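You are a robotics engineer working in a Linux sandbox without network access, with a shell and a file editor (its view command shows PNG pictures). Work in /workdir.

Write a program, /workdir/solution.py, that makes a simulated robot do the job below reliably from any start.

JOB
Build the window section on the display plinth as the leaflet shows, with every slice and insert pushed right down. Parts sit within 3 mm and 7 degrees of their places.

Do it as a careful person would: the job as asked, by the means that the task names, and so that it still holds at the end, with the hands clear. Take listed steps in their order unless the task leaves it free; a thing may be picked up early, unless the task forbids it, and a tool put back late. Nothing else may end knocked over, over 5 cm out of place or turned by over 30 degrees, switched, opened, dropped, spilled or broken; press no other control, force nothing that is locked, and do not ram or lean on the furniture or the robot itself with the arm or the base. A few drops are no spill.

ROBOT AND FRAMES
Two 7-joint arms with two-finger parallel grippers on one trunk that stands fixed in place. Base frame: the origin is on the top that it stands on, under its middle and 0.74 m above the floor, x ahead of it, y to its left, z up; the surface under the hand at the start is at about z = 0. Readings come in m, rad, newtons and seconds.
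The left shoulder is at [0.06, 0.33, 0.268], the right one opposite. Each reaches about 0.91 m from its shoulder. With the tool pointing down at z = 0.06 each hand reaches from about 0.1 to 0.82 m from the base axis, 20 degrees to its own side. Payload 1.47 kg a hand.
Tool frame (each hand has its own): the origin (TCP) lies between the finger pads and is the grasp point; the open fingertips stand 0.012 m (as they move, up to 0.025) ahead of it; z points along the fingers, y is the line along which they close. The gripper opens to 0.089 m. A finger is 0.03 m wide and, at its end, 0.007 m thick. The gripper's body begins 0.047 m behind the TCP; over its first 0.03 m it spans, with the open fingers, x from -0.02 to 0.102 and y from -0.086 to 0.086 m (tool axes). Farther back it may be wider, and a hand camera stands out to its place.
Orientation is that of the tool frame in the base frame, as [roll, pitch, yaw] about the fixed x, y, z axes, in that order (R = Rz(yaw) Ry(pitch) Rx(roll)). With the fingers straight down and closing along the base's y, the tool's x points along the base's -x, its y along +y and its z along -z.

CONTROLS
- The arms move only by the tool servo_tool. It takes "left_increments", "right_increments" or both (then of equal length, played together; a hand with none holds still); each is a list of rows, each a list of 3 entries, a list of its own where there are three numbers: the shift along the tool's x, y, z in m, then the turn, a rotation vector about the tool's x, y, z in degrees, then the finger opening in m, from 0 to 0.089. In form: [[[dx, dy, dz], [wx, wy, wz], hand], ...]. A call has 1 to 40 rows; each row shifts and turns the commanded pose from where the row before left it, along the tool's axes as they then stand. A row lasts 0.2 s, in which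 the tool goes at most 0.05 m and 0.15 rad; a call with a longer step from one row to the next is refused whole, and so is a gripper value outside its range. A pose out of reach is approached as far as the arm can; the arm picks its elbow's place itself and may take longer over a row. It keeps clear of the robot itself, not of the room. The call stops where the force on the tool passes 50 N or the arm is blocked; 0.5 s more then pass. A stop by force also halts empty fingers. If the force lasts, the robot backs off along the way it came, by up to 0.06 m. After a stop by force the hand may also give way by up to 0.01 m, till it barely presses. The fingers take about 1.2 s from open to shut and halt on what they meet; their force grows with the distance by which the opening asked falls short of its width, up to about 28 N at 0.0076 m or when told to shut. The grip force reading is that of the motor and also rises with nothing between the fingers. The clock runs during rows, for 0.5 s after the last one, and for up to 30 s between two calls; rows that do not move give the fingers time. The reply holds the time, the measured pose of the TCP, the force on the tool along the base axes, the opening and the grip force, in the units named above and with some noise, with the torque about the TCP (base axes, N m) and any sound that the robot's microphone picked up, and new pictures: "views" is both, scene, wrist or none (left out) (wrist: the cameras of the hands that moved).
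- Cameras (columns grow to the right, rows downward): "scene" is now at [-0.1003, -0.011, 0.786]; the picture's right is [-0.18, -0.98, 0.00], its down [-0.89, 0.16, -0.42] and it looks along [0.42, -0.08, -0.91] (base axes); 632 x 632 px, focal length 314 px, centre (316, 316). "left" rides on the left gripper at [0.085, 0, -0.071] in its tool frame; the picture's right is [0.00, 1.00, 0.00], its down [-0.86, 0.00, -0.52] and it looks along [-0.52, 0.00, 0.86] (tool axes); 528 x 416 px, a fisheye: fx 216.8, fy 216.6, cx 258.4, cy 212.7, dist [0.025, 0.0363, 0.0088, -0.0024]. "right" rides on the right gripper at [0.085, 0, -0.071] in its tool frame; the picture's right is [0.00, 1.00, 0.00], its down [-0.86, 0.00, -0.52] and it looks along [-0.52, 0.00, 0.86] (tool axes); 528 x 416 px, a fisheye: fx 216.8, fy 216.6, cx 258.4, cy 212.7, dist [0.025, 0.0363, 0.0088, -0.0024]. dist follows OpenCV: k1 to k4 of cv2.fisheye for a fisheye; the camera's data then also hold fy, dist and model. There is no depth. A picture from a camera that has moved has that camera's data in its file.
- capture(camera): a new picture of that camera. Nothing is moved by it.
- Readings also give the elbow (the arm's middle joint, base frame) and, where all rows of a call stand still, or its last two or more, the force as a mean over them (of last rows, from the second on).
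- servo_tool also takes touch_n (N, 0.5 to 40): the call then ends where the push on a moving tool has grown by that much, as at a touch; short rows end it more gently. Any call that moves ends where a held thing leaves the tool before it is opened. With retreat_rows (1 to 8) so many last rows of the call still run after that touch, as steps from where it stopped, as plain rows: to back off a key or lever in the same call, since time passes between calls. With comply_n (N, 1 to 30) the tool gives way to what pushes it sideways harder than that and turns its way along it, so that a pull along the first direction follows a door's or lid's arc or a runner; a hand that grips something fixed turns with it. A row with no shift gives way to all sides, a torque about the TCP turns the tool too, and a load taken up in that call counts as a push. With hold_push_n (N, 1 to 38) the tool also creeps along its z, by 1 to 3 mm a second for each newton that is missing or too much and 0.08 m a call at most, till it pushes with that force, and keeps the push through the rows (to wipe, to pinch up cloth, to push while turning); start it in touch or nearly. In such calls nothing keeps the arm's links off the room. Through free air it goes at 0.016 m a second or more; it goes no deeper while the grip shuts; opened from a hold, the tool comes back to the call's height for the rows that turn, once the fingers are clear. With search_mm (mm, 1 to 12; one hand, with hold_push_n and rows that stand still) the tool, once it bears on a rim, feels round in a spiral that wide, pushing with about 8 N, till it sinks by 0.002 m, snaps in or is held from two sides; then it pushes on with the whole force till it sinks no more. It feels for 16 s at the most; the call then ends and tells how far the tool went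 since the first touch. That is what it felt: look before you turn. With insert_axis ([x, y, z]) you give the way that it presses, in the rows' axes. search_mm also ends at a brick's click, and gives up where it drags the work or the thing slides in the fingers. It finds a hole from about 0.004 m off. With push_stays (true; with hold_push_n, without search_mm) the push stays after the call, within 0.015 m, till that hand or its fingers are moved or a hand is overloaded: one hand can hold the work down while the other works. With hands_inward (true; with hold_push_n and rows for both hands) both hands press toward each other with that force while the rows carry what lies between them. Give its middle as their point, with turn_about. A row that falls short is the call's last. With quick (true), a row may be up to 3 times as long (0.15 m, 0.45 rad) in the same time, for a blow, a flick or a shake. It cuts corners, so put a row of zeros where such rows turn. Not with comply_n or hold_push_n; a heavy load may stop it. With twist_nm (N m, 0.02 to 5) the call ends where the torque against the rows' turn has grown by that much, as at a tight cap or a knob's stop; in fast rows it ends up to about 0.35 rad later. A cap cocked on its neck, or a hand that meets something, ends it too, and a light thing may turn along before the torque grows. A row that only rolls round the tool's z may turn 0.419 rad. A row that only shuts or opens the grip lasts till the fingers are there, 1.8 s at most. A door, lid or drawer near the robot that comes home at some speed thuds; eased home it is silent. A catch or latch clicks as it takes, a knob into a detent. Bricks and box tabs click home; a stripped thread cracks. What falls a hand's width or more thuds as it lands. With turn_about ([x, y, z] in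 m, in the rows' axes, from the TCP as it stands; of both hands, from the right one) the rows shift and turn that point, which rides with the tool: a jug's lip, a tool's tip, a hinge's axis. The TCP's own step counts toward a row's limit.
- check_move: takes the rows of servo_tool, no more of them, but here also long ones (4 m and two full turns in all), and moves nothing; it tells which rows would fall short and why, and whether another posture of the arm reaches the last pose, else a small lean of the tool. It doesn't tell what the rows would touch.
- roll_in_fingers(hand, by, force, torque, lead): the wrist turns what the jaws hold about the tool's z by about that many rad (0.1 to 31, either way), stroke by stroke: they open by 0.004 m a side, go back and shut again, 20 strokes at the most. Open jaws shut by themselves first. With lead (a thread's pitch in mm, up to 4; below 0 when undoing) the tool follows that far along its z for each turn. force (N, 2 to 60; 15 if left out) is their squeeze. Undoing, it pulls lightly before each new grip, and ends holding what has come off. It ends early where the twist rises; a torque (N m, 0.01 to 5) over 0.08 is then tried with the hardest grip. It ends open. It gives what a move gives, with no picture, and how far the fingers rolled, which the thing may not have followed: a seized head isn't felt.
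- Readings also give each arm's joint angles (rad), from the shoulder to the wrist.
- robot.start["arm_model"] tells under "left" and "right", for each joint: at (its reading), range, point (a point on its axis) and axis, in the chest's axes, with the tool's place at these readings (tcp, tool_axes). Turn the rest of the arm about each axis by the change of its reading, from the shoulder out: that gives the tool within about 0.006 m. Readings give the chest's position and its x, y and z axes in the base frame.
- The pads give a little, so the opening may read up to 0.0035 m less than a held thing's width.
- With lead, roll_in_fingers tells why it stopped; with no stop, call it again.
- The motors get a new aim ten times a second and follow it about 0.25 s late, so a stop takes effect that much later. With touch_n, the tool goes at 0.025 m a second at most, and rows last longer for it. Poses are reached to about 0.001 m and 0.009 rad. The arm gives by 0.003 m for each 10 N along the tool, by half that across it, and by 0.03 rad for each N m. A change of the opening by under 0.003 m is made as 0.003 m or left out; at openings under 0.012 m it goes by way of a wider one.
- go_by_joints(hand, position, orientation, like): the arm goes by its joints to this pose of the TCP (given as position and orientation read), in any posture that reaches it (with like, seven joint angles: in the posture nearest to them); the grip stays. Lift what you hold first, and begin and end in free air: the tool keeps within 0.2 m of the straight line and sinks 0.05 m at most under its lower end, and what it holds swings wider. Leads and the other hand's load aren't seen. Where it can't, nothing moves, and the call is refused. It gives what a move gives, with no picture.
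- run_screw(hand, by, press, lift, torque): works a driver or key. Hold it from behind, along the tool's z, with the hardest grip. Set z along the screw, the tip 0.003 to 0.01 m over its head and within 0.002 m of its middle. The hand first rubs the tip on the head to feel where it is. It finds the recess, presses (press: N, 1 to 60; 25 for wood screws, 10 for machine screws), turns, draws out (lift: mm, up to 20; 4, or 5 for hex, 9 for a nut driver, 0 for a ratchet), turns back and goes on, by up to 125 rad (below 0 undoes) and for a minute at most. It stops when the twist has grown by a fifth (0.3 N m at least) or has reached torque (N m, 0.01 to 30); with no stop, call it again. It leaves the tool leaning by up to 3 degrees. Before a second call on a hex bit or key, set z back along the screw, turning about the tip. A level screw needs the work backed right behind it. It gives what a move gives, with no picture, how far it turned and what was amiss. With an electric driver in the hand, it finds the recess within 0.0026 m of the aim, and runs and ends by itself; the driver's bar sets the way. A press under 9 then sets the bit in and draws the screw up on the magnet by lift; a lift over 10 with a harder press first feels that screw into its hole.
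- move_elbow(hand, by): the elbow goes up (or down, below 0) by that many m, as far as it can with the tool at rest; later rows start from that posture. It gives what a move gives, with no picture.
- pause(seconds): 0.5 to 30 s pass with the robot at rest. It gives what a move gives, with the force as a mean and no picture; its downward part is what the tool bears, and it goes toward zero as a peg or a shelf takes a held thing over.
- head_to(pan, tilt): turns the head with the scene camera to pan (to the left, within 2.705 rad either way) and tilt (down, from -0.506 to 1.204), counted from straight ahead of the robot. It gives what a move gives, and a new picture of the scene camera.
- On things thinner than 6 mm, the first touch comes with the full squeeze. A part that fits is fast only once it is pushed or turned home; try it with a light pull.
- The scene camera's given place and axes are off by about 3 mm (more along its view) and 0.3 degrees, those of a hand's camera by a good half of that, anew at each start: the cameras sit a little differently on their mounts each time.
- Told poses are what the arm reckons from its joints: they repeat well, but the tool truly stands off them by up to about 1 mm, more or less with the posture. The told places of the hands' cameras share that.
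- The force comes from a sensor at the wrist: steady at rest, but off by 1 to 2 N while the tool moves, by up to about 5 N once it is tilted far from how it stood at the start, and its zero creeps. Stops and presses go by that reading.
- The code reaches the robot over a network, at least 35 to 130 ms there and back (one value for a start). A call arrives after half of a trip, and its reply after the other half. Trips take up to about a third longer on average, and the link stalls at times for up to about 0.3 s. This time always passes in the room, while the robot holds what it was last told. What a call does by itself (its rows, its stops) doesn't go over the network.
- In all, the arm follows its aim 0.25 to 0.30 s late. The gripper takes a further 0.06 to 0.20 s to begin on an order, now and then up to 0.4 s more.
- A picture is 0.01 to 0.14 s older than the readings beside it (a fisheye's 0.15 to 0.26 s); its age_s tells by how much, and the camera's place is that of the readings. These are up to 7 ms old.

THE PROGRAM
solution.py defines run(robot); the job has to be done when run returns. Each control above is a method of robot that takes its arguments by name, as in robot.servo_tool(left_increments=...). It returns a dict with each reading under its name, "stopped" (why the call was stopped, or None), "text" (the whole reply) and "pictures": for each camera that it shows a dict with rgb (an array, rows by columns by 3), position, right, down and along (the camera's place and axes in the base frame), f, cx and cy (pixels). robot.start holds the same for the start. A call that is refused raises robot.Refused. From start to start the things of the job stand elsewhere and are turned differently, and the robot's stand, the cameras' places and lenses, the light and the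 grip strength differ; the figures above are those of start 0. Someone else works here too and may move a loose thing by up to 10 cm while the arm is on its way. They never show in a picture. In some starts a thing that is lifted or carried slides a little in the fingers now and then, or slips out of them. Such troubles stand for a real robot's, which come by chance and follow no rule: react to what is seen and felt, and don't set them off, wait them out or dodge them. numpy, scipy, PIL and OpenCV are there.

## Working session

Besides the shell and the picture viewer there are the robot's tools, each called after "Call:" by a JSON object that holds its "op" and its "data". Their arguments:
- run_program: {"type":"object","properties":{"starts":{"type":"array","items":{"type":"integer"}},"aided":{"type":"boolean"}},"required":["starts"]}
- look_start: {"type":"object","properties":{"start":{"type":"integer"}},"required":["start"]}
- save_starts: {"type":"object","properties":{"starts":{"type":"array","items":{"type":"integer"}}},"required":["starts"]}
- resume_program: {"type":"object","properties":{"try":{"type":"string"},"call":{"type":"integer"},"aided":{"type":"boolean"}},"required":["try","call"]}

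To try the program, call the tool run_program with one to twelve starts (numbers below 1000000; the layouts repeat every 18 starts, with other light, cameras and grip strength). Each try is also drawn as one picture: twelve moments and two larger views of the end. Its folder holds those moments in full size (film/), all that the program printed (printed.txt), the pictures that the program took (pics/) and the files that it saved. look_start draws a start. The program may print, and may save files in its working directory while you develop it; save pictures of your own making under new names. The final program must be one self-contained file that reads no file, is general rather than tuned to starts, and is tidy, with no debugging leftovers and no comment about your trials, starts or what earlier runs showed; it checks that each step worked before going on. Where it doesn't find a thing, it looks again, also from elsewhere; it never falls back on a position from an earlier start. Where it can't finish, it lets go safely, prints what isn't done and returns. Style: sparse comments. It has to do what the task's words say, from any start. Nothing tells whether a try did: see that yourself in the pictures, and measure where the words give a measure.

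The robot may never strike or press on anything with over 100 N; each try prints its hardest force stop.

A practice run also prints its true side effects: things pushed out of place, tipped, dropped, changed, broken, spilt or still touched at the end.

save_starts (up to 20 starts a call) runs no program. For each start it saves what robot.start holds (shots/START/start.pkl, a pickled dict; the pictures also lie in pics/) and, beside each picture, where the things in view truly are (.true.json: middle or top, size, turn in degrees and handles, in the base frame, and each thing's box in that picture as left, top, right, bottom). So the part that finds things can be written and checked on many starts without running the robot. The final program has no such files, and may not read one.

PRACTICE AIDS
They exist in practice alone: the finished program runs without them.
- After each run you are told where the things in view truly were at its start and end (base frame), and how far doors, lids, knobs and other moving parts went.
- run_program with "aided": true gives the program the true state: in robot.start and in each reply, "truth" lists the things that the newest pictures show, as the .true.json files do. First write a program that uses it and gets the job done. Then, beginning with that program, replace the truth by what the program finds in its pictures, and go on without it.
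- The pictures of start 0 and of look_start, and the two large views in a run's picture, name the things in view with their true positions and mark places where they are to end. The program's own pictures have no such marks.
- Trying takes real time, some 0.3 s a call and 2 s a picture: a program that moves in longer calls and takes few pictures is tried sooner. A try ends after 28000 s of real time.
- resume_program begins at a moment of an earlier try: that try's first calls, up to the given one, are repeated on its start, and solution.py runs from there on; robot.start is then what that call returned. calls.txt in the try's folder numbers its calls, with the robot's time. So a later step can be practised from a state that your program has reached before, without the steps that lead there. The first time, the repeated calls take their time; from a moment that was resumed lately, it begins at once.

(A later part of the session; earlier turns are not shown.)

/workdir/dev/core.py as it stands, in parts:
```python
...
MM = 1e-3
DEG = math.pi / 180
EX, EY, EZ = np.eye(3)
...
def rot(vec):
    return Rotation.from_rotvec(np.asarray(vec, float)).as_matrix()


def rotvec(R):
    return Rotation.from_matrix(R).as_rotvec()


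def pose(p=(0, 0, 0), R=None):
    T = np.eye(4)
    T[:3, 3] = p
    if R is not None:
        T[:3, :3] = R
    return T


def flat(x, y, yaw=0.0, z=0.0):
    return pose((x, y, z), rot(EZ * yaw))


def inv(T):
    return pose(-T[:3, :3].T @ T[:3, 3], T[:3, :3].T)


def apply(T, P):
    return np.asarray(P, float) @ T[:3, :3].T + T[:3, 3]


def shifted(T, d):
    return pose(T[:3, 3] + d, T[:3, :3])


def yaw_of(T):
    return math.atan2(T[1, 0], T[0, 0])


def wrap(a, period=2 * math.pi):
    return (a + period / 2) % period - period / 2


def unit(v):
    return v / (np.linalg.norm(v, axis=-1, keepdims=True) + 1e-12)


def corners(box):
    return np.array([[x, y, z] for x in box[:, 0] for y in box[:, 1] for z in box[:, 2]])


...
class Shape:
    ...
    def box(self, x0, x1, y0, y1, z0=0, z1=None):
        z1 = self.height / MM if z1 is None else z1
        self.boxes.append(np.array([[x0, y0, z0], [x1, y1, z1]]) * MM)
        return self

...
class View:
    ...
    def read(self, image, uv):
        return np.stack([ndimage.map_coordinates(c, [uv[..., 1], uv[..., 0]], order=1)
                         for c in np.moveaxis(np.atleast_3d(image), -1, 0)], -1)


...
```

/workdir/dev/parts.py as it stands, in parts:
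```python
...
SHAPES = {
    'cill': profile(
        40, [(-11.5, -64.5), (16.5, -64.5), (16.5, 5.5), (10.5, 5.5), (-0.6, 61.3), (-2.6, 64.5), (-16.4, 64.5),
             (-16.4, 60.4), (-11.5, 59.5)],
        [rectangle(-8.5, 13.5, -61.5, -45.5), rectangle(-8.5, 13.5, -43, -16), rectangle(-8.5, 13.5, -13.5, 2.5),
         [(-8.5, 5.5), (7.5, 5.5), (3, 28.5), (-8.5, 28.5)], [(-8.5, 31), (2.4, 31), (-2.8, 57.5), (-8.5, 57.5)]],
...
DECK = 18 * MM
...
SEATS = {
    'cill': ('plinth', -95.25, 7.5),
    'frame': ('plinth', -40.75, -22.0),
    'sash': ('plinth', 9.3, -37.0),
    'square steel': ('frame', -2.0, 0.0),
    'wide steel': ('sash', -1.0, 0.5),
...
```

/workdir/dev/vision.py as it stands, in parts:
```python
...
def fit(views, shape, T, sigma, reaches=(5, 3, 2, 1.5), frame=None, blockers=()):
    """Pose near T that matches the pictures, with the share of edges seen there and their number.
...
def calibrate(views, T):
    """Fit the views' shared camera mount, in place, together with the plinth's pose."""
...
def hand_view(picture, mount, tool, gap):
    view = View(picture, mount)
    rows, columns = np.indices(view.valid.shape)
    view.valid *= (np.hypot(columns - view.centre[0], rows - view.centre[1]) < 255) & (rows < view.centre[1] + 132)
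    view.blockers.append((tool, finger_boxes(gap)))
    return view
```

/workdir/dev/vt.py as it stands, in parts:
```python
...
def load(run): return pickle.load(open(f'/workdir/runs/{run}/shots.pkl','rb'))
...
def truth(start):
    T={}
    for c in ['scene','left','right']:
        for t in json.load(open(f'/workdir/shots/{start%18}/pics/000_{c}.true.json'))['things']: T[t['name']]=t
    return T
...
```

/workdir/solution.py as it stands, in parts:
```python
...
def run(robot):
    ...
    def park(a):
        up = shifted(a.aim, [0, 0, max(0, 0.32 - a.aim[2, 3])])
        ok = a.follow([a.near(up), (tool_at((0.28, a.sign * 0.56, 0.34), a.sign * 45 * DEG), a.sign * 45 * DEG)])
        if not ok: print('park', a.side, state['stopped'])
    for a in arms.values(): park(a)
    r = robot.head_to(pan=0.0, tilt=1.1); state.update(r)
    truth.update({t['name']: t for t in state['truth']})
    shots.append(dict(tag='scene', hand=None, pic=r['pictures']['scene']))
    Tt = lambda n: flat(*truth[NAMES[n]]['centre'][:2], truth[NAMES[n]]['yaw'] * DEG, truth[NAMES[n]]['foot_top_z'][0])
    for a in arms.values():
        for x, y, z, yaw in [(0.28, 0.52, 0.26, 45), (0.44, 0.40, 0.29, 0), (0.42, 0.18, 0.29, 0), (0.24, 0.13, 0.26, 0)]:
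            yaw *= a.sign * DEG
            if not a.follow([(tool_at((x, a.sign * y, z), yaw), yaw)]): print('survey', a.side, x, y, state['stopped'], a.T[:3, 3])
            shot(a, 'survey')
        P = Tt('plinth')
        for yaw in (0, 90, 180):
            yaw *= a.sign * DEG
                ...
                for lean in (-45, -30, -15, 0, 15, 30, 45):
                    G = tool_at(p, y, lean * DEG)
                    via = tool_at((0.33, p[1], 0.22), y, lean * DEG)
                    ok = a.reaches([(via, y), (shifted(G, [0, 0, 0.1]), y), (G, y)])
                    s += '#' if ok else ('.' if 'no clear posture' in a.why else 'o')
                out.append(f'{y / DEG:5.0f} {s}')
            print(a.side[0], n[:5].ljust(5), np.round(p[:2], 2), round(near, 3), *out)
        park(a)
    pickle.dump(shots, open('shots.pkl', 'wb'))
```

View /workdir/v/a.png

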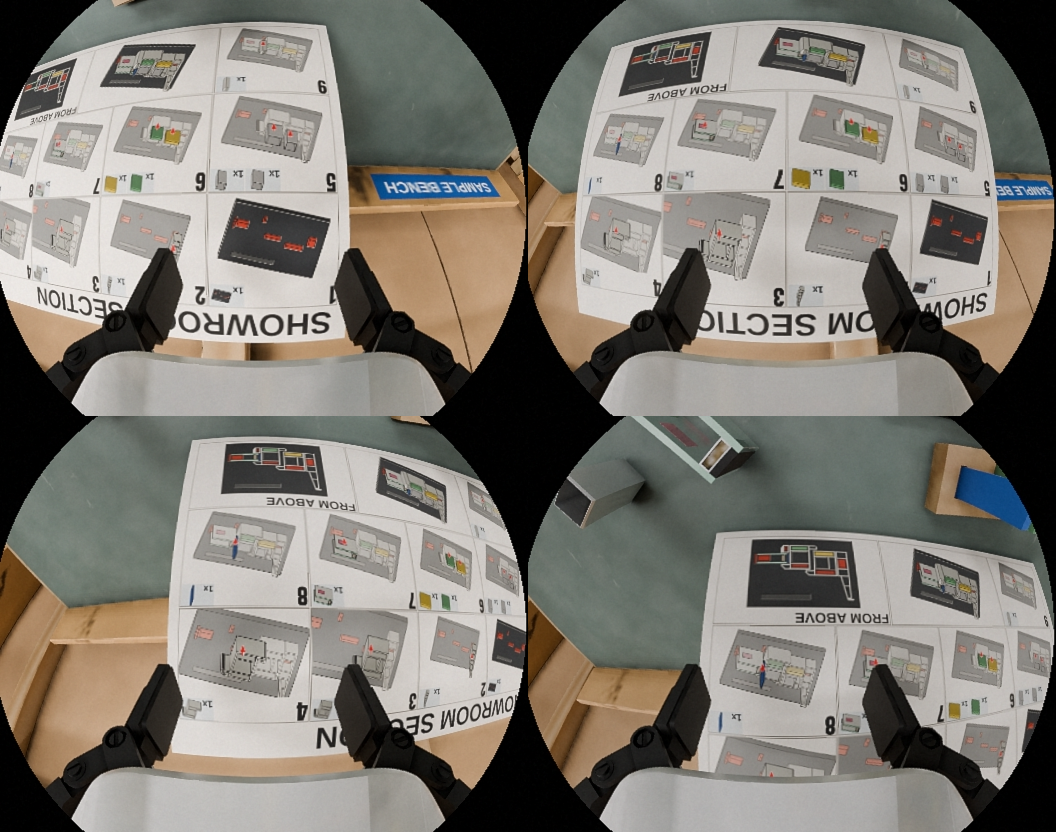

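```bash
cd /workdir/dev; cat > arm.py <<'EOF'


# ---------------------------------------------------------------- the arms

DOWN = np.diag([-1.0, 1.0, -1.0])
WIDEST = 0.089
BODY = [np.array(b) for b in ([[-0.022, -0.086, -0.08], [0.022, 0.086, -0.05]],
                              [[-0.022, -0.036, -0.11], [0.104, 0.036, -0.047]],
                              [[-0.05, -0.05, -0.3], [0.05, 0.05, -0.08]])]


def tool_at(p, yaw=0.0, lean=0.0):
    """The tool pointing down; a positive lean lowers the camera's side."""
    return pose(p, rot(EZ * yaw) @ rot(-EY * lean) @ DOWN)


def heading(T):
    return math.atan2(-T[0, 1], T[1, 1])


def tip_ahead(gap):
    """The fingers swing on 55 mm links, so their tips advance as they close."""
    return math.sqrt(0.055 ** 2 - (gap / 2 - 0.009) ** 2) - 0.030


def finger_boxes(gap):
    tip, y = tip_ahead(gap), gap / 2
    boxes = []
    for x, y0, y1, z0, z1 in [(0.015, y, y + 0.008, tip - 0.032, tip), (0.016, y, y + 0.02, tip - 0.048, tip - 0.032),
                              (0.02, y, y + 0.042, -0.08, tip - 0.048)]:
        boxes += [np.array([[-x, y0, z0], [x, y1, z1]]), np.array([[-x, -y1, z0], [x, -y0, z1]])]
    return boxes


def hand_boxes(gap):
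    return finger_boxes(gap) + BODY


def solids(things):
    """Middles, axes and half sizes of the boxes of things given as (pose, boxes)."""
    rows = [(apply(T, box.mean(0)), T[:3, :3].T, (box[1] - box[0]) / 2) for T, boxes in things for box in boxes]
    return [np.array(column) for column in zip(*rows)]


def clearance(first, second):
    """A lower bound on the distance between two sets of solids, below zero where they overlap."""
    (a, A, ha), (b, B, hb) = first, second
    A, B = np.broadcast_arrays(A[:, None], B[None])
    across = np.cross(A[:, :, :, None], B[:, :, None]).reshape(len(a), len(b), 9, 3)
    axes = unit(np.concatenate([A, B, across + 1e-6 * EZ], 2))
    apart = np.abs(np.einsum('ijkx,ijx->ijk', axes, b[None] - a[:, None]))
    apart -= np.einsum('ijkn,in->ijk', np.abs(axes @ A.swapaxes(2, 3)), ha)
    apart -= np.einsum('ijkn,jn->ijk', np.abs(axes @ B.swapaxes(2, 3)), hb)
    return float(apart.max(2).min())


def legs(start, stops, shift, turn, ease=False):
    """Poses along stops given as (pose, unwrapped heading), at most shift and turn apart."""
    out = []
    for (A, a), (B, b) in zip([start, *stops], stops):
        Sa, Sb = rot(-EZ * a) @ A[:3, :3], rot(-EZ * b) @ B[:3, :3]
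        swing, d = rotvec(Sa.T @ Sb), B[:3, 3] - A[:3, 3]
        n = max(1, math.ceil(np.linalg.norm(d) / shift), math.ceil((abs(b - a) + np.linalg.norm(swing)) / turn))
        steps = np.array([0.5] + [1.0] * (n - 1) + [0.5]) if ease and n > 1 else np.ones(n)
        for s in np.cumsum(steps) / steps.sum():
            out.append(pose(A[:3, 3] + d * s, rot(EZ * (a + (b - a) * s)) @ Sa @ rot(swing * s)))
    return out


class Arm:
    """One arm; aim is its commanded pose and turn the unwrapped heading of that."""

    def __init__(self, robot, side, state):
        self.robot, self.side, self.state = robot, side, state
        self.sign = 1 if side == 'left' else -1
        self.mount = np.eye(4)
        self.opening = self.gap
        self.aim = self.T
        self.turn = heading(self.aim)

    def reading(self, name):
        return self.state[f'{self.side}_{name}']

    @property
    def T(self):
        return pose(self.reading('position'), Rotation.from_euler('xyz', self.reading('orientation')).as_matrix())

    @property
    def gap(self):
        return self.reading('finger_gap')

    @property
    def force(self):
        return np.array(self.reading('contact_force'))

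    def near(self, T):
        return T, self.turn + wrap(heading(T) - self.turn)

    def rows(self, poses):
        rows = []
        for A, B in zip([self.aim, *poses], poses):
            step = inv(A) @ B
            rows.append([step[:3, 3].tolist(), (rotvec(step[:3, :3]) / DEG).tolist(), float(self.opening)])
        return {f'{self.side}_increments': rows}

    def reaches(self, stops):
        poses = legs((self.aim, self.turn), stops, 0.12, 0.6)
        if len(poses) > 40:
            poses = legs((self.aim, self.turn), stops, 0.5, 1.5)
        try:
            self.why = self.robot.check_move(**self.rows(poses))['text']
            return 'short' not in self.why
        except self.robot.Refused as e:
            self.why = str(e)
            return False

    def send(self, poses, **options):
        """Play the poses; tells whether the tool got there unhindered."""
        self.state.update(self.robot.servo_tool(**self.rows(poses), **{'views': 'none', **options}))
        passed = min(range(len(poses)), key=lambda k: np.linalg.norm((poses[k] - self.T) @ [0.1, 0, 0, 1]))
        arrived = not self.state['stopped'] and np.linalg.norm(self.T[:3, 3] - poses[-1][:3, 3]) < 5 * MM
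        for T in poses if arrived else poses[:passed + 1]:
            self.turn += wrap(heading(T) - self.turn)
        self.aim = poses[-1]
        if not arrived:
            self.aim, self.turn = self.near(self.T)
        return arrived

    def follow(self, stops, speed=1.0, **options):
        poses = legs((self.aim, self.turn), stops, 0.045 * speed, 0.14 * min(1.0, 1.3 * speed), ease=True)
        return all(self.send(poses[k:k + 40], **options) for k in range(0, len(poses), 40))

    def move(self, T, speed=1.0, **options):
        return self.follow([self.near(T)], speed, **options)

    def settle(self, T, speed=0.5):
        """Move to T in free air and take out what is left of the error, down to the arm's own steps."""
        for _ in range(3):
            if not self.move(T, speed):
                return False
            shift, twist = self.T[:3, 3] - T[:3, 3], rotvec(self.T[:3, :3] @ T[:3, :3].T)
            shift, twist = shift * (np.abs(shift) > 0.65 * MM), twist * (np.abs(twist) > 0.4 * DEG)
            if not shift.any() and not twist.any():
                break
            self.aim = pose(T[:3, 3] + shift, rot(twist) @ T[:3, :3])
        return True

    def grip(self, opening):
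        self.opening = float(np.clip(opening, 0, WIDEST))
        self.send([self.aim])

    def look(self):
        self.send([self.aim], views='wrist')
        return hand_view(self.state['pictures'][self.side], self.mount, self.T, self.gap)

    def home(self):
        """Take the parking place in the usual posture, from which the wrist can turn either way."""
        T = tool_at((0.30, self.sign * 0.52, 0.36), self.sign * math.pi / 2)
        angles = Rotation.from_matrix(T[:3, :3]).as_euler('xyz').tolist()
        self.state.update(self.robot.go_by_joints(hand=self.side, position=T[:3, 3].tolist(), orientation=angles,
                                                  like=[0.35, -0.8, -0.7, 2.3, -0.55, 1.5, -1.7]))
        self.aim = self.T
        self.turn = heading(self.aim)
EOF
cat > ex6.py <<'EOF'
def run(robot):
    state = dict(robot.start)
    arms = {s: Arm(robot, s, state) for s in ('left', 'right')}
    for a in arms.values():
        print(a.side, np.round(a.T[:3, 3], 2), np.round(a.reading('joint angles'), 2), round(a.turn, 2))
        if a.aim[2, 3] < 0.36: a.move(shifted(a.aim, EZ * (0.36 - a.aim[2, 3])))
        try: a.home()
        except robot.Refused as e: print('refused', e)
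        print('  ->', np.round(a.T[:3, 3], 3), np.round(a.reading('joint angles'), 2), np.round(a.reading('elbow'), 2), state['stopped'], state['time'])
    print(state['text'])
    state.update(robot.head_to(pan=0.0, tilt=1.1))
EOF
cat core.py parts.py vision.py arm.py ex6.py > ../solution.py
```

```text
(no output)
```

Call:
{"op": "run_program", "data": {"starts": [0,11,12]}}

```text
start 0: the program ran to its end; ended at 8 s after 5 calls; force stops 0; side effects: none; picture: runs/008_start0/film.png
truly, at the start (base frame, m): cill slice middle [0.3, 0.052, 0.02], turned -63.0 degrees; frame slice middle [0.193, -0.376, 0.025], turned 104.0 degrees; sash slice middle [0.066, 0.163, 0.03], turned -20.0 degrees; bead slice middle [0.306, -0.45, 0.045], turned -81.0 degrees; glazing slice middle [0.381, -0.364, 0.038], turned -142.0 degrees; square steel insert middle [0.401, -0.465, 0.037], turned 31.0 degrees; wide steel insert middle [0.353, 0.256, 0.042], turned -18.0 degrees; yellow foam insert middle [0.416, -0.071, 0.04], turned 3.0 degrees; green foam insert middle [0.418, -0.113, 0.045], turned 3.0 degrees; blue glazing bridge middle [0.421, -0.153, 0.052], turned -87.0 degrees; display plinth middle [0.26, -0.15, 0.016], turned -90.0 degrees; insert holder middle [0.418, -0.113, 0.011], turned -87.0 degrees; leaflet middle [0.584, -0.181, 0.133], turned -94.0 degrees
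truly, at the end (base frame, m): cill slice middle [0.3, 0.052, 0.02], turned -63.0 degrees; frame slice middle [0.193, -0.376, 0.025], turned 104.0 degrees; sash slice middle [0.066, 0.163, 0.03], turned -20.0 degrees; bead slice middle [0.306, -0.45, 0.045], turned -81.0 degrees; glazing slice middle [0.381, -0.364, 0.038], turned -142.0 degrees; square steel insert middle [0.401, -0.465, 0.037], turned 31.0 degrees; wide steel insert middle [0.353, 0.256, 0.042], turned -18.0 degrees; yellow foam insert middle [0.416, -0.071, 0.04], turned 3.0 degrees; green foam insert middle [0.418, -0.113, 0.045], turned 3.0 degrees; blue glazing bridge middle [0.421, -0.153, 0.052], turned -87.0 degrees
left [0.44 0.15 0.3 ] [ 0.7  -0.2  -0.23  2.05 -0.05  1.29 -2.65] -0.0
  -> [0.301 0.519 0.36 ] [ 0.3  -0.77 -0.6   2.16 -0.41  1.66 -1.77] [-0.1   0.41  0.51] None 3.8
right [ 0.34 -0.19  0.34] [ 1.08 -0.62 -0.44  2.22 -0.25  1.5  -2.41] -0.0
  -> [ 0.3  -0.52  0.36] [ 0.31 -0.78 -0.61  2.16 -0.41  1.66 -1.76] [-0.1  -0.41  0.51] None 7.2
time: 7.2
left_position: [0.3008, 0.5191, 0.3601]
left_orientation: [3.14, -0.002, -1.572]
left_contact_force: [0.1, 0.0, 0.1]
left_torque: [-0.01, 0.01, 0.01]
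left_finger_gap: 0.0889
left_grip_force: 0.1
left_joint angles: [0.302, -0.771, -0.604, 2.157, -0.407, 1.655, -1.766]
left_elbow: [-0.0971, 0.4101, 0.5077]
right_position: [0.3002, -0.5199, 0.3599]
right_orientation: [-3.14, -0.002, 1.572]
right_contact_force: [-0.3, 0.0, 0.1]
right_torque: [0.01, -0.04, 0.0]
right_finger_gap: 0.0889
right_grip_force: 0.1
right_joint angles: [0.307, -0.777, -0.609, 2.157, -0.412, 1.656, -1.765]
right_elbow: [-0.0971, -0.4112, 0.507]
chest position: [0.0, -0.0001, 0.268]
chest axes: [[1.0, 0.0, 0.0], [0.0, 1.0, 0.0], [0.0, 0.0, 1.0]]
head pan, tilt: [-0.183, 1.133]

start 11: the program ran to its end; ended at 13 s after 5 calls; force stops 0; side effects: none; picture: runs/008_start11/film.png
truly, at the start (base frame, m): cill slice middle [0.401, 0.198, 0.02], turned -81.0 degrees; frame slice middle [0.119, -0.224, 0.025], turned -162.0 degrees; sash slice middle [0.294, 0.379, 0.03], turned -17.0 degrees; bead slice middle [0.275, -0.253, 0.045], turned -70.0 degrees; glazing slice middle [0.363, -0.224, 0.038], turned 169.0 degrees; square steel insert middle [0.383, -0.309, 0.037], turned 88.0 degrees; wide steel insert middle [0.27, 0.472, 0.042], turned -161.0 degrees; yellow foam insert middle [0.42, 0.054, 0.04], turned -1.0 degrees; green foam insert middle [0.419, 0.012, 0.045], turned -1.0 degrees; blue glazing bridge middle [0.419, -0.028, 0.052], turned -91.0 degrees; leaflet middle [0.589, -0.091, 0.133], turned -84.0 degrees
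truly, at the end (base frame, m): cill slice middle [0.401, 0.198, 0.02], turned -81.0 degrees; frame slice middle [0.119, -0.224, 0.025], turned -162.0 degrees; sash slice middle [0.294, 0.379, 0.03], turned -17.0 degrees; bead slice middle [0.275, -0.253, 0.045], turned -70.0 degrees; glazing slice middle [0.363, -0.224, 0.038], turned 169.0 degrees; square steel insert middle [0.383, -0.309, 0.037], turned 88.0 degrees; wide steel insert middle [0.27, 0.472, 0.042], turned -161.0 degrees; yellow foam insert middle [0.42, 0.054, 0.04], turned -1.0 degrees; green foam insert middle [0.419, 0.012, 0.045], turned -1.0 degrees; blue glazing bridge middle [0.419, -0.028, 0.052], turned -91.0 degrees
left [0.43 0.47 0.29] [-0.83 -0.3   0.4   2.14  0.12  1.28  2.66] 0.0
  -> [0.3  0.52 0.36] [ 0.3  -0.78 -0.61  2.16 -0.42  1.66 -1.76] [-0.1   0.41  0.51] None 7.0
right [ 0.55 -0.33  0.29] [-1.17  1.1   1.93  1.73 -1.03  1.81 -2.42] -0.0
  -> [ 0.3  -0.52  0.36] [ 0.3  -0.78 -0.6   2.16 -0.41  1.66 -1.77] [-0.1  -0.41  0.51] None 12.1
time: 12.1
left_position: [0.2999, 0.5197, 0.3598]
left_orientation: [3.141, 0.004, -1.57]
left_contact_force: [0.1, 0.1, 0.2]
left_torque: [0.0, 0.01, -0.01]
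left_finger_gap: 0.0888
left_grip_force: 0.0
left_joint angles: [0.304, -0.778, -0.604, 2.161, -0.415, 1.655, -1.761]
left_elbow: [-0.0978, 0.411, 0.5071]
right_position: [0.3002, -0.5196, 0.3603]
right_orientation: [-3.141, 0.004, 1.574]
right_contact_force: [-0.1, -0.2, 0.3]
right_torque: [0.03, -0.02, 0.0]
right_finger_gap: 0.0888
right_grip_force: 0.1
right_joint angles: [0.302, -0.777, -0.602, 2.161, -0.414, 1.655, -1.766]
right_elbow: [-0.0981, -0.4099, 0.507]
chest position: [-0.0, 0.0001, 0.2679]
chest axes: [[1.0, -0.0001, 0.0], [0.0001, 1.0, 0.0], [0.0, 0.0, 1.0]]
head pan, tilt: [0.152, 1.094]

start 12: the program ran to its end; ended at 11 s after 5 calls; force stops 0; side effects: none; picture: runs/008_start12/film.png
truly, at the start (base frame, m): cill slice middle [0.216, 0.218, 0.02], turned -137.0 degrees; frame slice middle [0.212, -0.324, 0.025], turned 98.0 degrees; sash slice middle [0.197, 0.378, 0.03], turned 1.0 degrees; bead slice middle [0.308, -0.42, 0.045], turned -103.0 degrees; glazing slice middle [0.389, -0.314, 0.038], turned -2.0 degrees; square steel insert middle [0.379, -0.5, 0.037], turned -51.0 degrees; wide steel insert middle [0.432, 0.44, 0.042], turned 178.0 degrees; yellow foam insert middle [0.421, 0.109, 0.04], turned 5.0 degrees; green foam insert middle [0.425, 0.067, 0.045], turned 5.0 degrees; blue glazing bridge middle [0.428, 0.027, 0.052], turned -85.0 degrees; leaflet middle [0.594, 0.046, 0.133], turned -87.0 degrees; insert holder middle [0.425, 0.067, 0.011], turned -85.0 degrees; display plinth middle [0.26, -0.05, 0.016], turned -90.0 degrees
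truly, at the end (base frame, m): cill slice middle [0.216, 0.218, 0.02], turned -137.0 degrees; frame slice middle [0.212, -0.324, 0.025], turned 98.0 degrees; sash slice middle [0.197, 0.378, 0.03], turned 1.0 degrees; bead slice middle [0.308, -0.42, 0.045], turned -103.0 degrees; glazing slice middle [0.389, -0.314, 0.038], turned -2.0 degrees; square steel insert middle [0.379, -0.5, 0.037], turned -51.0 degrees; wide steel insert middle [0.432, 0.44, 0.042], turned 178.0 degrees; yellow foam insert middle [0.421, 0.109, 0.04], turned 5.0 degrees; green foam insert middle [0.425, 0.067, 0.045], turned 5.0 degrees; blue glazing bridge middle [0.428, 0.027, 0.052], turned -85.0 degrees
left [0.46 0.45 0.34] [-0.77 -0.24  0.41  1.96  0.1   1.41  2.76] -0.0
  -> [0.3  0.52 0.36] [ 0.32 -0.78 -0.61  2.16 -0.42  1.66 -1.76] [-0.1   0.41  0.51] None 6.6
right [0.46 0.03 0.33] [ 0.6   0.21  0.14  1.5  -0.03  1.44 -2.4 ] -0.0
  -> [ 0.301 -0.519  0.36 ] [ 0.3  -0.77 -0.6   2.16 -0.41  1.65 -1.76] [-0.1  -0.41  0.51] None 10.2
time: 10.2
left_position: [0.3, 0.5199, 0.36]
left_orientation: [3.142, 0.0, -1.574]
left_contact_force: [0.3, 0.2, 0.6]
left_torque: [-0.03, 0.05, 0.0]
left_finger_gap: 0.0888
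left_grip_force: 0.2
left_joint angles: [0.314, -0.782, -0.611, 2.157, -0.419, 1.66, -1.759]
left_elbow: [-0.0982, 0.4131, 0.506]
right_position: [0.3012, -0.5192, 0.36]
right_orientation: [-3.142, 0.004, 1.573]
right_contact_force: [-0.1, -0.1, 0.2]
right_torque: [0.02, -0.01, 0.0]
right_finger_gap: 0.0888
right_grip_force: 0.0
right_joint angles: [0.305, -0.773, -0.604, 2.157, -0.412, 1.653, -1.763]
right_elbow: [-0.0971, -0.4111, 0.5078]
chest position: [-0.0001, 0.0, 0.2679]
chest axes: [[1.0, 0.0, 0.0], [0.0, 1.0, 0.0], [0.0, 0.0, 1.0]]
head pan, tilt: [-0.045, 1.059]
```

```bash
cd /workdir; python -c "
import pickle
s=pickle.load(open('shots/0/start.pkl','rb'))
m=s['arm_model']['left']
print(type(m)); 
import json
print(json.dumps(m,default=lambda o:o.tolist())[:2500])"
```

```text
<class 'dict'>
{"at": [0.70337, -0.20054, -0.23003, 2.05338, -0.048, 1.28648, -2.65098], "range": [[-3.05433, 3.05433], [-2.02458, 2.05949], [-3.05433, 3.05433], [-0.05236, 3.15905], [-3.05433, 3.05433], [-1.65806, 3.10669], [-3.05433, 3.05433]], "point": [[0.06, 0.33, 0.0], [0.06, 0.33, 0.0], [0.0155, 0.3677, 0.2872], [0.0615, 0.3445, 0.2973], [0.3722, 0.1824, 0.2746], [0.3722, 0.1824, 0.2746], [0.439, 0.1468, 0.1774]], "axis": [[0.0, 0.0, -1.0], [0.6467, 0.7627, 0.0], [0.1519, -0.1288, -0.98], [0.4593, 0.8871, -0.0454], [-0.8457, 0.4523, 0.2831], [0.4718, 0.8817, 0.0006], [0.0021, -0.0018, 1.0]], "slides": [false, false, false, false, false, false, false], "tcp": [0.4387, 0.147, 0.0276], "tool_axes": [[-1.0, 0.0008, 0.0021], [0.0008, 1.0, 0.0018], [-0.0021, 0.0018, -1.0]]}
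```

```bash
cd /workdir/dev; cat > job0.py <<'EOF'


NAMES = {'cill': 'cill slice', 'frame': 'frame slice', 'sash': 'sash slice', 'square steel': 'square steel insert', 'wide steel': 'wide steel insert', 'yellow foam': 'yellow foam insert', 'green foam': 'green foam insert', 'glazing': 'glazing slice', 'bridge': 'blue glazing bridge', 'bead': 'bead slice', 'plinth': 'display plinth', 'holder': 'insert holder', 'leaflet': 'leaflet'}
import pickle
np.set_printoptions(precision=2, suppress=True, linewidth=200)

# Pad middle x, y (mm), closing direction (degrees), width and depth of the tips under the top (mm).
GRIPS = {
    'cill': [(2.5, -13, 0, 28, 22)],
    'frame': [(-10, 0, 90, 70, 22)],
    'sash': [(4, 0, 90, 68, 22)],
    'square steel': [(0, 0, 90, 31, 20)],
    'wide steel': [(0, 0, 90, 32, 20), (0, 0, 0, 41, 20)],
    'yellow foam': [(0, 0, 90, 12, 14)],
    'green foam': [(0, 0, 90, 11.5, 14)],
    'glazing': [(-3, 0, 90, 28, 22)],
    'bridge': [(0, 0, 0, 5, 14)],
    'bead': [(0, -5, 0, 20, 20)],
}
CRUISE = 0.128
FIXED = [(np.eye(4), [np.array([[-0.08, -0.06, 0], [0.055, 0.06, 0.9]]), np.array([[-1, -1, -0.1], [1, 1, 0]])] +
          [np.array([[-0.01, y - 0.068, 0], [0.128, y + 0.068, 0.33]]) for y in (-0.33, 0.33)])]
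SLAB = np.array([[-0.135, -0.1, 0], [0.135, 0.1, DECK]])


def lowest(T, boxes):
    return min(apply(T, corners(box))[:, 2].min() for box in boxes)


def raised(T, by):
    return shifted(T, EZ * by)


def dpose(A, B):
    D = inv(B) @ A
    return np.r_[D[:3, 3] / MM, rotvec(D[:3, :3]) / DEG]


class Job:
    def __init__(self, robot):
        self.robot, self.state = robot, dict(robot.start)
        self.arms = [Arm(robot, side, self.state) for side in ('left', 'right')]
        self.where, self.built, self.furniture = {}, [], []
        self.truth = {}
        self.shots = []

    def true(self, name):
        self.truth.update({t['name']: t for t in self.state.get('truth', [])})
        t = self.truth[NAMES[name]]
        return flat(*t['centre'][:2], t['yaw'] * DEG, t['foot_top_z'][0])

    def look(self, arm, tag):
        view = arm.look()
        self.true('plinth')
        self.shots.append(dict(tag=tag, hand=arm.side, pic=self.state['pictures'][arm.side], mount=arm.mount.copy(), where=dict(self.where),
                               state={k: v for k, v in self.state.items() if k != 'pictures'}))
        return view

    def things(self, but=()):
        return [(T, SHAPES[name].boxes) for name, T in self.where.items() if name not in but]

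    def room(self, but=()):
        return solids(self.things(but) + self.furniture + FIXED + [(self.where['plinth'], [SLAB])])

    def seat(self, name):
        host, x, y = SEATS[name]
        T = self.where[host]
        return flat(*apply(T, (x * MM, y * MM, 0))[:2], yaw_of(T), DECK)

    def route(self, arm, start, goal, load=(), but=()):
        """Stops from start to goal, both (pose, heading), up over everything on the bench; None if there's no room."""
        def body(T):
            return [(T, hand_boxes(0.06))] + [(T @ grip, boxes) for grip, boxes in load]

        def above(stop):
            return raised(stop[0], max(0, CRUISE - min(lowest(*thing) for thing in body(stop[0])))), stop[1]

        room, a, b = self.room(but), above(start), above(goal)
        for x, z in [(None, None), (0.30, 0), (0.25, 0.1)]:
            stops = [b]
            if x:
                stops = [(pose((x, T[1, 3], T[2, 3] + z), T[:3, :3]), turn) for T, turn in (a, b)] + stops
            elif np.hypot(*(a[0] - b[0])[:2, 3]) > 0.1 and any(
                    np.hypot(T[0, 3] - 0.06, T[1, 3] - arm.sign * 0.33) < 0.18 for T in legs(a, stops, 0.03, 9)[2:-2]):
                continue
            if all(clearance(solids(body(T)), room) > 6 * MM for T in legs(a, stops, 0.03, 0.25)):
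                return [a, *stops, goal]
        return None

    def wound(self, arm, T):
        """T with its heading inside the wrist's range, and how near that lies to the range's ends (0 to 1)."""
        middle = arm.sign * 2.85 + 0.7 * math.atan2(T[1, 3] - arm.sign * 0.33, T[0, 3] - 0.06)
        off = wrap(heading(T) - middle)
        return (T, middle + off), abs(off) / math.pi

    def go(self, arm, T, **options):
        stops = self.route(arm, (arm.aim, arm.turn), self.wound(arm, T)[0], **options)
        return bool(stops) and arm.reaches(stops) and arm.follow(stops)

    def park(self, arm):
        self.go(arm, tool_at((0.30, arm.sign * 0.52, 0.30), arm.sign * math.pi / 2))

    def prepare(self):
        for arm in self.arms:
            if arm.aim[2, 3] < 0.36:
                arm.move(raised(arm.aim, 0.36 - arm.aim[2, 3]))
            arm.home()
        self.state.update(self.robot.head_to(pan=0.0, tilt=1.1))
        for n in SHAPES:
            try: self.where[n] = self.true(n)
            except KeyError: print('no truth', n)
        L = self.true('leaflet')
        slope = pose((0, -0.0965, 0), rot(EX * 62 * DEG))
        self.furniture = [(L @ slope, [np.array([[-0.21, 0, -0.1], [0.21, 0.3, 0]])]),
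                          (self.true('holder'), [np.array([[-0.062, -0.031, 0], [0.062, 0.031, 0.022]])])]
        self.plinths = {}
        for arm in self.arms:
            views = []
            for yaw in (90, 135, 180, 0):
                yaw *= arm.sign * DEG
                p = apply(self.where['plinth'], (0, -0.03, 0.125)) + rot(EZ * yaw) @ EX * 0.04
                if len(views) < 3 and abs(abs(yaw) - 135 * DEG) > 0.01 and self.go(arm, tool_at(p, yaw)):
                    views.append(self.look(arm, 'calib'))
            self.plinths[arm.side] = calibrate(views, self.where['plinth'])
            print(arm.side, len(views), dpose(self.plinths[arm.side], self.true('plinth')), arm.mount[:3, 3] / MM)
            self.park(arm)

    def plans(self, name):
        shape, T, seat, found = SHAPES[name], self.where[name], self.seat(name), []
        room = self.room([name])
        for x, y, direction, width, depth in GRIPS[name]:
            width = width * MM
            wide = min(WIDEST, width + 16 * MM)
            for turn in np.arange(0, 360, 180 if shape.turns < 4 else 90):
                for lean in np.array([0, -15, -30, 15, 30]) * DEG:
                    G = tool_at((x * MM, y * MM, 0), (direction - 90 + turn) * DEG, lean)
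                    G = G @ pose((0, 0, 0.01 - tip_ahead(width)))
                    G = raised(G, shape.height - depth * MM - 8 * MM * abs(math.sin(lean)) - lowest(G, finger_boxes(width)))
                    free = min(clearance(solids([(T @ G, hand_boxes(gap))]), room) for gap in (width, wide))
                    if free < 2 * MM or clearance(solids([(G, BODY)]), solids([(np.eye(4), shape.boxes)])) < 3 * MM:
                        continue
                    for k in range(shape.turns):
                        end = seat @ flat(0, 0, 2 * math.pi * k / shape.turns)
                        short = next((s for s in np.arange(0, 31, 1) * MM if clearance(
                            solids([(raised(end @ G, s), hand_boxes(width + 4 * MM))]), room) > 1 * MM), None)
                        if short is None:
                            continue
                        for arm in self.arms:
                            (pick, a), (put, b) = self.wound(arm, T @ G), self.wound(arm, raised(end @ G, short))
                            cost = abs(lean) * (2 if lean < 0 else 3) + 30 * short + a ** 6 + b ** 6 + 0.05 * abs(pick[1] - put[1])
                            cost += 3 * max(0, 0.05 - arm.sign * T[1, 3]) + 40 * max(0, 0.012 - free)
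                            found.append((cost, arm, G, pick, put, end, short, width, wide, lean))
        return sorted(found, key=lambda plan: plan[0])

    def step(self, name):
        shape = SHAPES[name]
        for n, (cost, arm, G, pick, put, end, short, width, wide, lean) in enumerate(self.plans(name)[:30]):
            there = self.route(arm, (arm.aim, arm.turn), pick)
            back = there and self.route(arm, pick, put, [(inv(G), shape.boxes)], [name])
            if back and arm.reaches(there + back):
                break
        else:
            print('no plan', name)
            return False
        print(f'--- {name}: plan {n} {arm.side} cost {cost:.2f} lean {lean / DEG:.0f} yaw {pick[1] / DEG:.0f}->{put[1] / DEG:.0f} short {short / MM:.0f} t {self.state["time"]}')
        for other in self.arms:
            if other is not arm and other.sign * other.aim[1, 3] < 0.5:
                self.park(other)
        self.where['plinth'] = self.plinths[arm.side]
        arm.opening = wide
        rise = shape.height + 0.015 - lowest(G, finger_boxes(wide))
        if not arm.follow(there[:-1] + [(raised(pick[0], rise), pick[1])]):
            print('stopped on the way', self.state['stopped'])
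        view = self.look(arm, 'pre ' + name)
        T0 = self.true(name)
        if np.linalg.norm(T0[:3, 3] - self.where[name][:3, 3]) > 5 * MM:
            print('MOVED', dpose(T0, self.where[name]))
            self.where[name] = T0
            return self.step(name)
        loose = 2 * DEG if name in ('bridge', 'yellow foam', 'green foam') else 0.01 * DEG
        T, q, k = fit([view], shape, self.where[name], [3 * MM, 3 * MM, 0.1 * MM, loose, loose, 4 * DEG], (8, 5, 3, 2, 1.5), blockers=self.things([name]))
        print('pre fit', dpose(T, T0), round(q, 2), k)
        T = T if q > 0.4 else T0
        arm.settle(raised(T @ G, rise))
        ok = arm.move(T @ G, 0.3, touch_n=4)
        arm.grip(width - (8 if name not in ('glazing', 'yellow foam', 'green foam') else 3) * MM)
        print('grip', ok, self.state['stopped'], arm.gap, arm.reading('grip_force'), arm.force)
        held = inv(arm.T) @ T
        del self.where[name]
        back = self.route(arm, (arm.aim, arm.turn), put, [(held, shape.boxes)])
        ok = arm.follow(back[:1], 0.4)
        view = self.look(arm, 'lift ' + name)
        sigma = [3 * MM, 0.5 * MM, 3 * MM, 0.5 * DEG, 4 * DEG, 0.5 * DEG]
        H, q, k = fit([view], shape, arm.T @ held, sigma, (8, 5, 3, 2, 1.5), frame=arm.T)
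        print('lift', ok, self.state['stopped'], 'held', dpose(H @ inv(held), arm.T), round(q, 2), k, 'vs truth', dpose(H, self.true(name)), arm.gap)
        if q > 0.4: held = inv(arm.T) @ H
        near = solids([(end, shape.boxes)])
        mouth = max(apply(Tb, box[1])[2] for Tb, boxes in self.things() for box in boxes if clearance(solids([(Tb, [box])]), near) < 3 * MM)
        hover = mouth + 6 * MM - DECK
        ok = arm.follow(back[1:-1] + [(raised(end @ inv(held), hover), put[1])], 0.8)
        view = self.look(arm, 'hover ' + name)
        H, q, k = fit([view], shape, arm.T @ held, sigma, (8, 5, 3, 2, 1.5), frame=arm.T, blockers=self.things())
        print('hover', ok, self.state['stopped'], 'held', dpose(H @ inv(held), arm.T), round(q, 2), k, 'vs truth', dpose(H, self.true(name)), arm.gap)
        if q > 0.4: held = inv(arm.T) @ H
        host = SEATS[name][0]
        P, q, k = fit([view], SHAPES[host], self.where[host], [MM, MM, 0.3 * MM, 1e-4, 1e-4, 0.5 * DEG], (4, 3, 2, 1.5), blockers=self.things([host]) + [(H, shape.boxes)])
        print('host', dpose(P, self.where[host]), round(q, 2), k)
        if q > 0.4 and k > 40:
            end = P @ inv(self.where[host]) @ end
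            end[2, 3] = DECK
        goal = end @ inv(held)
        arm.settle(raised(goal, hover))
        print('settled', dpose(arm.T @ held, raised(end, hover)), 'F', arm.force)
        h = hover
        while h > short - (0 if short else 2 * MM) + 1e-6:
            h = max(h - 6 * MM, short - (0 if short else 2 * MM))
            ok = arm.move(raised(goal, h), 0.1, touch_n=25)
            print(f'  h {h / MM:5.1f}', dpose(arm.T @ held, end), 'F', arm.force, self.state['stopped'] or '', self.state.get('sound', ''))
            if not ok: break
        print(self.state['text'].replace('\n', '; ')[:60], [k for k in self.state if not k.startswith(('left', 'right'))] if name == 'cill' else '')
        arm.grip(width + 4 * MM)
        arm.settle(raised(goal, short + rise + 0.02))
        view = self.look(arm, 'after ' + name)
        T, q, k = fit([view], shape, end, [2 * MM, 2 * MM, 3 * MM, DEG, DEG, 2 * DEG], (8, 5, 3, 2, 1.5), blockers=self.things())
        print('after', dpose(T, end), round(q, 2), k, 'truth', dpose(self.true(name), self.true('plinth') @ flat(0, 0, 0, DECK)), self.truth[NAMES[name]]['tilt'], self.truth[NAMES[name]]['foot_top_z'])
        self.where[name] = end
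        if short:
            top = apply(end, (0, 0, shape.height))
            arm.grip(0)
            P = tool_at(top + EZ * tip_ahead(0), heading(goal))
            arm.settle(raised(P, short + 5 * MM))
            h = short + 5 * MM
            while h > -3 * MM:
                h -= 4 * MM
                ok = arm.move(raised(P, h), 0.1, touch_n=20)
                print(f'  press {h / MM:5.1f}', dpose(arm.T, P), 'F', arm.force, self.state['stopped'] or '')
                if not ok: break
            arm.settle(raised(P, 0.04))
            self.look(arm, 'pressed ' + name)
            print('truth', dpose(self.true(name), self.true('plinth') @ flat(0, 0, 0, DECK)), self.truth[NAMES[name]]['tilt'], self.truth[NAMES[name]]['foot_top_z'])
        return True


def run(robot):
    job = Job(robot)
    try:
        job.prepare()
        job.where['plinth'] = job.plinths['left']
        for name in SEATS:
            if not job.step(name): break
        for arm in job.arms: job.park(arm)
    finally:
        pickle.dump(job.shots, open('shots.pkl', 'wb'))
EOF
cat core.py parts.py vision.py arm.py job0.py > ../solution.py; python -c "import sys; sys.path.insert(0,'..'); import solution"
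```

```text
(no output)
```

Call:
{"op": "run_program", "data": {"starts": [0], "aided": true}}

```text
start 0: the program crashed; ended at 8 s after 5 calls; force stops 0; side effects: none; picture: runs/009_start0/film.png
truly, at the start (base frame, m): cill slice middle [0.3, 0.052, 0.02], turned -63.0 degrees; frame slice middle [0.193, -0.376, 0.025], turned 104.0 degrees; sash slice middle [0.066, 0.163, 0.03], turned -20.0 degrees; bead slice middle [0.306, -0.45, 0.045], turned -81.0 degrees; glazing slice middle [0.381, -0.364, 0.038], turned -142.0 degrees; square steel insert middle [0.401, -0.465, 0.037], turned 31.0 degrees; wide steel insert middle [0.353, 0.256, 0.042], turned -18.0 degrees; yellow foam insert middle [0.416, -0.071, 0.04], turned 3.0 degrees; green foam insert middle [0.418, -0.113, 0.045], turned 3.0 degrees; blue glazing bridge middle [0.421, -0.153, 0.052], turned -87.0 degrees; display plinth middle [0.26, -0.15, 0.016], turned -90.0 degrees; insert holder middle [0.418, -0.113, 0.011], turned -87.0 degrees; leaflet middle [0.584, -0.181, 0.133], turned -94.0 degrees
truly, at the end (base frame, m): cill slice middle [0.3, 0.052, 0.02], turned -63.0 degrees; frame slice middle [0.193, -0.376, 0.025], turned 104.0 degrees; sash slice middle [0.066, 0.163, 0.03], turned -20.0 degrees; bead slice middle [0.306, -0.45, 0.045], turned -81.0 degrees; glazing slice middle [0.381, -0.364, 0.038], turned -142.0 degrees; square steel insert middle [0.401, -0.465, 0.037], turned 31.0 degrees; wide steel insert middle [0.353, 0.256, 0.042], turned -18.0 degrees; yellow foam insert middle [0.416, -0.071, 0.04], turned 3.0 degrees; green foam insert middle [0.418, -0.113, 0.045], turned 3.0 degrees; blue glazing bridge middle [0.421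, -0.153, 0.052], turned -87.0 degrees
no truth plinth
Traceback (most recent call last):
  File "solution.py", line 843, in run
    job.prepare()
    ~~~~~~~~~~~^^
  File "solution.py", line 708, in prepare
    L = self.true('leaflet')
  File "solution.py", line 645, in true
    t = self.truth[NAMES[name]]
        ~~~~~~~~~~^^^^^^^^^^^^^
KeyError: 'leaflet'
```

```bash
cd /workdir/dev; sed -i "s/        self.truth = {}/        self.truth = {t['name']: t for t in robot.start.get('truth', [])}/" job0.py; cat core.py parts.py vision.py arm.py job0.py > ../solution.py
```

```text
(no output)
```

Call:
{"op": "run_program", "data": {"starts": [0], "aided": true}}

```text
start 0: the program ran to its end; ended at 86 s after 51 calls; force stops 0; side effects: none; picture: runs/010_start0/film.png
truly, at the start (base frame, m): cill slice middle [0.3, 0.052, 0.02], turned -63.0 degrees; frame slice middle [0.193, -0.376, 0.025], turned 104.0 degrees; sash slice middle [0.066, 0.163, 0.03], turned -20.0 degrees; bead slice middle [0.306, -0.45, 0.045], turned -81.0 degrees; glazing slice middle [0.381, -0.364, 0.038], turned -142.0 degrees; square steel insert middle [0.401, -0.465, 0.037], turned 31.0 degrees; wide steel insert middle [0.353, 0.256, 0.042], turned -18.0 degrees; yellow foam insert middle [0.416, -0.071, 0.04], turned 3.0 degrees; green foam insert middle [0.418, -0.113, 0.045], turned 3.0 degrees; blue glazing bridge middle [0.421, -0.153, 0.052], turned -87.0 degrees; display plinth middle [0.26, -0.15, 0.016], turned -90.0 degrees; insert holder middle [0.418, -0.113, 0.011], turned -87.0 degrees; leaflet middle [0.584, -0.181, 0.133], turned -94.0 degrees
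truly, at the end (base frame, m): cill slice middle [0.268, -0.055, 0.038], turned -90.0 degrees; frame slice middle [0.193, -0.376, 0.025], turned 104.0 degrees; sash slice middle [0.066, 0.163, 0.03], turned -20.0 degrees; bead slice middle [0.306, -0.45, 0.045], turned -81.0 degrees; glazing slice middle [0.381, -0.364, 0.038], turned -142.0 degrees; square steel insert middle [0.401, -0.465, 0.037], turned 31.0 degrees; wide steel insert middle [0.353, 0.256, 0.042], turned -18.0 degrees; yellow foam insert middle [0.416, -0.071, 0.04], turned 3.0 degrees; green foam insert middle [0.418, -0.113, 0.045], turned 3.0 degrees; blue glazing bridge middle [0.421, -0.153, 0.052], turned -87.0 degrees
left 3 [-1.41 -0.74 -0.    0.    0.   -0.21] [ 0.21  1.92 -0.35]
right 3 [-0.21 -0.1   0.    0.    0.01 -0.18] [-0.22 -0.89  1.31]
--- cill: plan 0 left cost 0.03 lean 0 yaw 207->180 short 0 t 50.3
pre fit [-1.4  -1.35  0.23 -0.   -0.   -0.53] 0.78 502
grip True None 0.0281 27.4 [-0.1  0.4  0.1]
lift True None held [ 0.22 -1.07 -0.47 -0.01  0.21  0.31] 0.86 478 vs truth [-0.98 -1.19  1.02  0.1  -0.01  0.1 ] 0.0281
hover True None held [ 0.12  0.16 -0.22 -0.04 -0.11 -0.01] 0.8 479 vs truth [-0.71 -1.31  0.91 -0.07  0.07 -0.54] 0.0281
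host [ 0.65 -0.92  0.81 -0.   -0.    0.02] 0.83 412
settled [-0.52 -0.37 -0.19 -0.07  0.07 -0.34] F [ 0.1  0.2 -0.6]
  h   9.0 [-0.22 -0.77  9.31 -0.07  0.07 -0.34] F [ 0.1  0.  -0.8]  
  h   3.0 [-0.32 -0.37  2.91 -0.07  0.07 -0.34] F [ 0.1  0.1 -0.7]  
  h  -2.0 [ 0.44  0.27  0.82 -0.01 -0.16 -0.34] F [0.4 1.1 6. ]  
time: 74.4; left_position: [0.2533, -0.0573, 0.0613]; left_o ['stopped', 'text', 'time', 'chest position', 'chest axes', 'head pan, tilt', 'truth', 'pictures', 'arm_model']
after [ 0.24  0.    0.45 -0.32 -0.1  -0.23] 0.81 505 truth [-95.   8.  -0.   0.   0.   0.] 0 [0.018, 0.058]
no plan frame
```

```bash
cd /workdir/dev; python - <<'EOF'
s=open('job0.py').read()
s=s.replace("""            if back and arm.reaches(there + back):
                break
""","""            if back and arm.reaches(there + back):
                break
            print(n, arm.side, f'{cost:.2f} lean {lean / DEG:.0f} yaw {pick[1] / DEG:.0f}->{put[1] / DEG:.0f}', bool(there), bool(back), back and arm.why[:300])
""")
s=s.replace("        for name in SEATS:\n            if not job.step","        for name in list(SEATS)[1:2]:\n            if not job.step")
open('tmp.py','w').write(s)
EOF
cat core.py parts.py vision.py arm.py tmp.py > ../solution.py
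```

```text
(no output)
```

Call:
{"op": "run_program", "data": {"starts": [0], "aided": true}}

```text
start 0: the program ran to its end; ended at 50 s after 31 calls; force stops 0; side effects: none; picture: runs/011_start0/film.png
truly, at the start (base frame, m): cill slice middle [0.3, 0.052, 0.02], turned -63.0 degrees; frame slice middle [0.193, -0.376, 0.025], turned 104.0 degrees; sash slice middle [0.066, 0.163, 0.03], turned -20.0 degrees; bead slice middle [0.306, -0.45, 0.045], turned -81.0 degrees; glazing slice middle [0.381, -0.364, 0.038], turned -142.0 degrees; square steel insert middle [0.401, -0.465, 0.037], turned 31.0 degrees; wide steel insert middle [0.353, 0.256, 0.042], turned -18.0 degrees; yellow foam insert middle [0.416, -0.071, 0.04], turned 3.0 degrees; green foam insert middle [0.418, -0.113, 0.045], turned 3.0 degrees; blue glazing bridge middle [0.421, -0.153, 0.052], turned -87.0 degrees; display plinth middle [0.26, -0.15, 0.016], turned -90.0 degrees; insert holder middle [0.418, -0.113, 0.011], turned -87.0 degrees; leaflet middle [0.584, -0.181, 0.133], turned -94.0 degrees
truly, at the end (base frame, m): cill slice middle [0.3, 0.052, 0.02], turned -63.0 degrees; frame slice middle [0.193, -0.376, 0.025], turned 104.0 degrees; sash slice middle [0.066, 0.163, 0.03], turned -20.0 degrees; bead slice middle [0.306, -0.45, 0.045], turned -81.0 degrees; glazing slice middle [0.381, -0.364, 0.038], turned -142.0 degrees; square steel insert middle [0.401, -0.465, 0.037], turned 31.0 degrees; wide steel insert middle [0.353, 0.256, 0.042], turned -18.0 degrees; yellow foam insert middle [0.416, -0.071, 0.04], turned 3.0 degrees; green foam insert middle [0.418, -0.113, 0.045], turned 3.0 degrees; blue glazing bridge middle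 [0.421, -0.153, 0.052], turned -87.0 degrees
left 3 [-1.59 -0.64 -0.    0.    0.01 -0.25] [ 0.4   1.18 -0.29]
right 3 [-0.39  0.02  0.    0.    0.   -0.08] [ 0.18 -1.59  1.23]
0 right 1.75 lean -30 yaw -76->-270 False False None
1 right 1.96 lean 30 yaw -256->-90 False False None
2 left 3.61 lean -30 yaw 284->90 False False None
3 left 3.62 lean 30 yaw 104->270 False False None
no plan frame
```

```bash
cd /workdir/dev; python - <<'EOF'
s=open('job0.py').read()
s=s.replace("""FIXED = [(np.eye(4), [np.array([[-0.08, -0.06, 0], [0.055, 0.06, 0.9]]), np.array([[-1, -1, -0.1], [1, 1, 0]])] +
          [np.array([[-0.01, y - 0.068, 0], [0.128, y + 0.068, 0.33]]) for y in (-0.33, 0.33)])]""",
"""BENCH = (np.eye(4), [np.array([[-1, -1, -0.1], [1, 1, 0]])])
POSTS = [(flat(x, y, k * math.pi / 4), [np.array([[-r, -0.42 * r, 0], [r, 0.42 * r, top]])]) for k in range(4)
         for x, y, r, top in [(0, 0, 0.05, 0.9), (0.06, 0.33, 0.063, 0.35), (0.06, -0.33, 0.063, 0.35)]]""")
s=s.replace("self.furniture + FIXED + [(self.where['plinth'], [SLAB])])","self.furniture + [BENCH, (self.where['plinth'], [SLAB])])")
s=s.replace("""            if all(clearance(solids(body(T)), room) > 6 * MM for T in legs(a, stops, 0.03, 0.25)):""",
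"""            if all(clearance(solids(body(T)), room) > 6 * MM and (not load or clearance(solids(body(T)[1:]), solids(POSTS)) > 4 * MM) for T in legs(a, stops, 0.03, 0.25)):""")
s=s.replace("""            if back and arm.reaches(there + back):
                break
""","""            if back and arm.reaches(there + back):
                break
            print(n, arm.side, f'{cost:.2f} lean {lean / DEG:.0f} yaw {pick[1] / DEG:.0f}->{put[1] / DEG:.0f}', there and len(there), back and len(back), back and arm.why[:200])
""")
s=s.replace("""            for yaw in (90, 135, 180, 0):
                yaw *= arm.sign * DEG
                p = apply(self.where['plinth'], (0, -0.03, 0.125)) + rot(EZ * yaw) @ EX * 0.04
                if len(views) < 3 and abs(abs(yaw) - 135 * DEG) > 0.01 and self.go(arm, tool_at(p, yaw)):
                    views.append(self.look(arm, 'calib'))
""","""            for yaw, z in ((180, 0.15), (90, 0.06), (90, 0.15), (0, 0.06), (0, 0.15)):
                yaw *= arm.sign * DEG
                p = apply(self.where['plinth'], (0, -0.03, z)) + rot(EZ * yaw) @ EX * 0.02
                if self.go(arm, tool_at(p, yaw)):
                    views.append(self.look(arm, 'calib'))
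""")
open('job0.py','w').write(s)
EOF
cat core.py parts.py vision.py arm.py job0.py > ../solution.py
```

```text
(no output)
```

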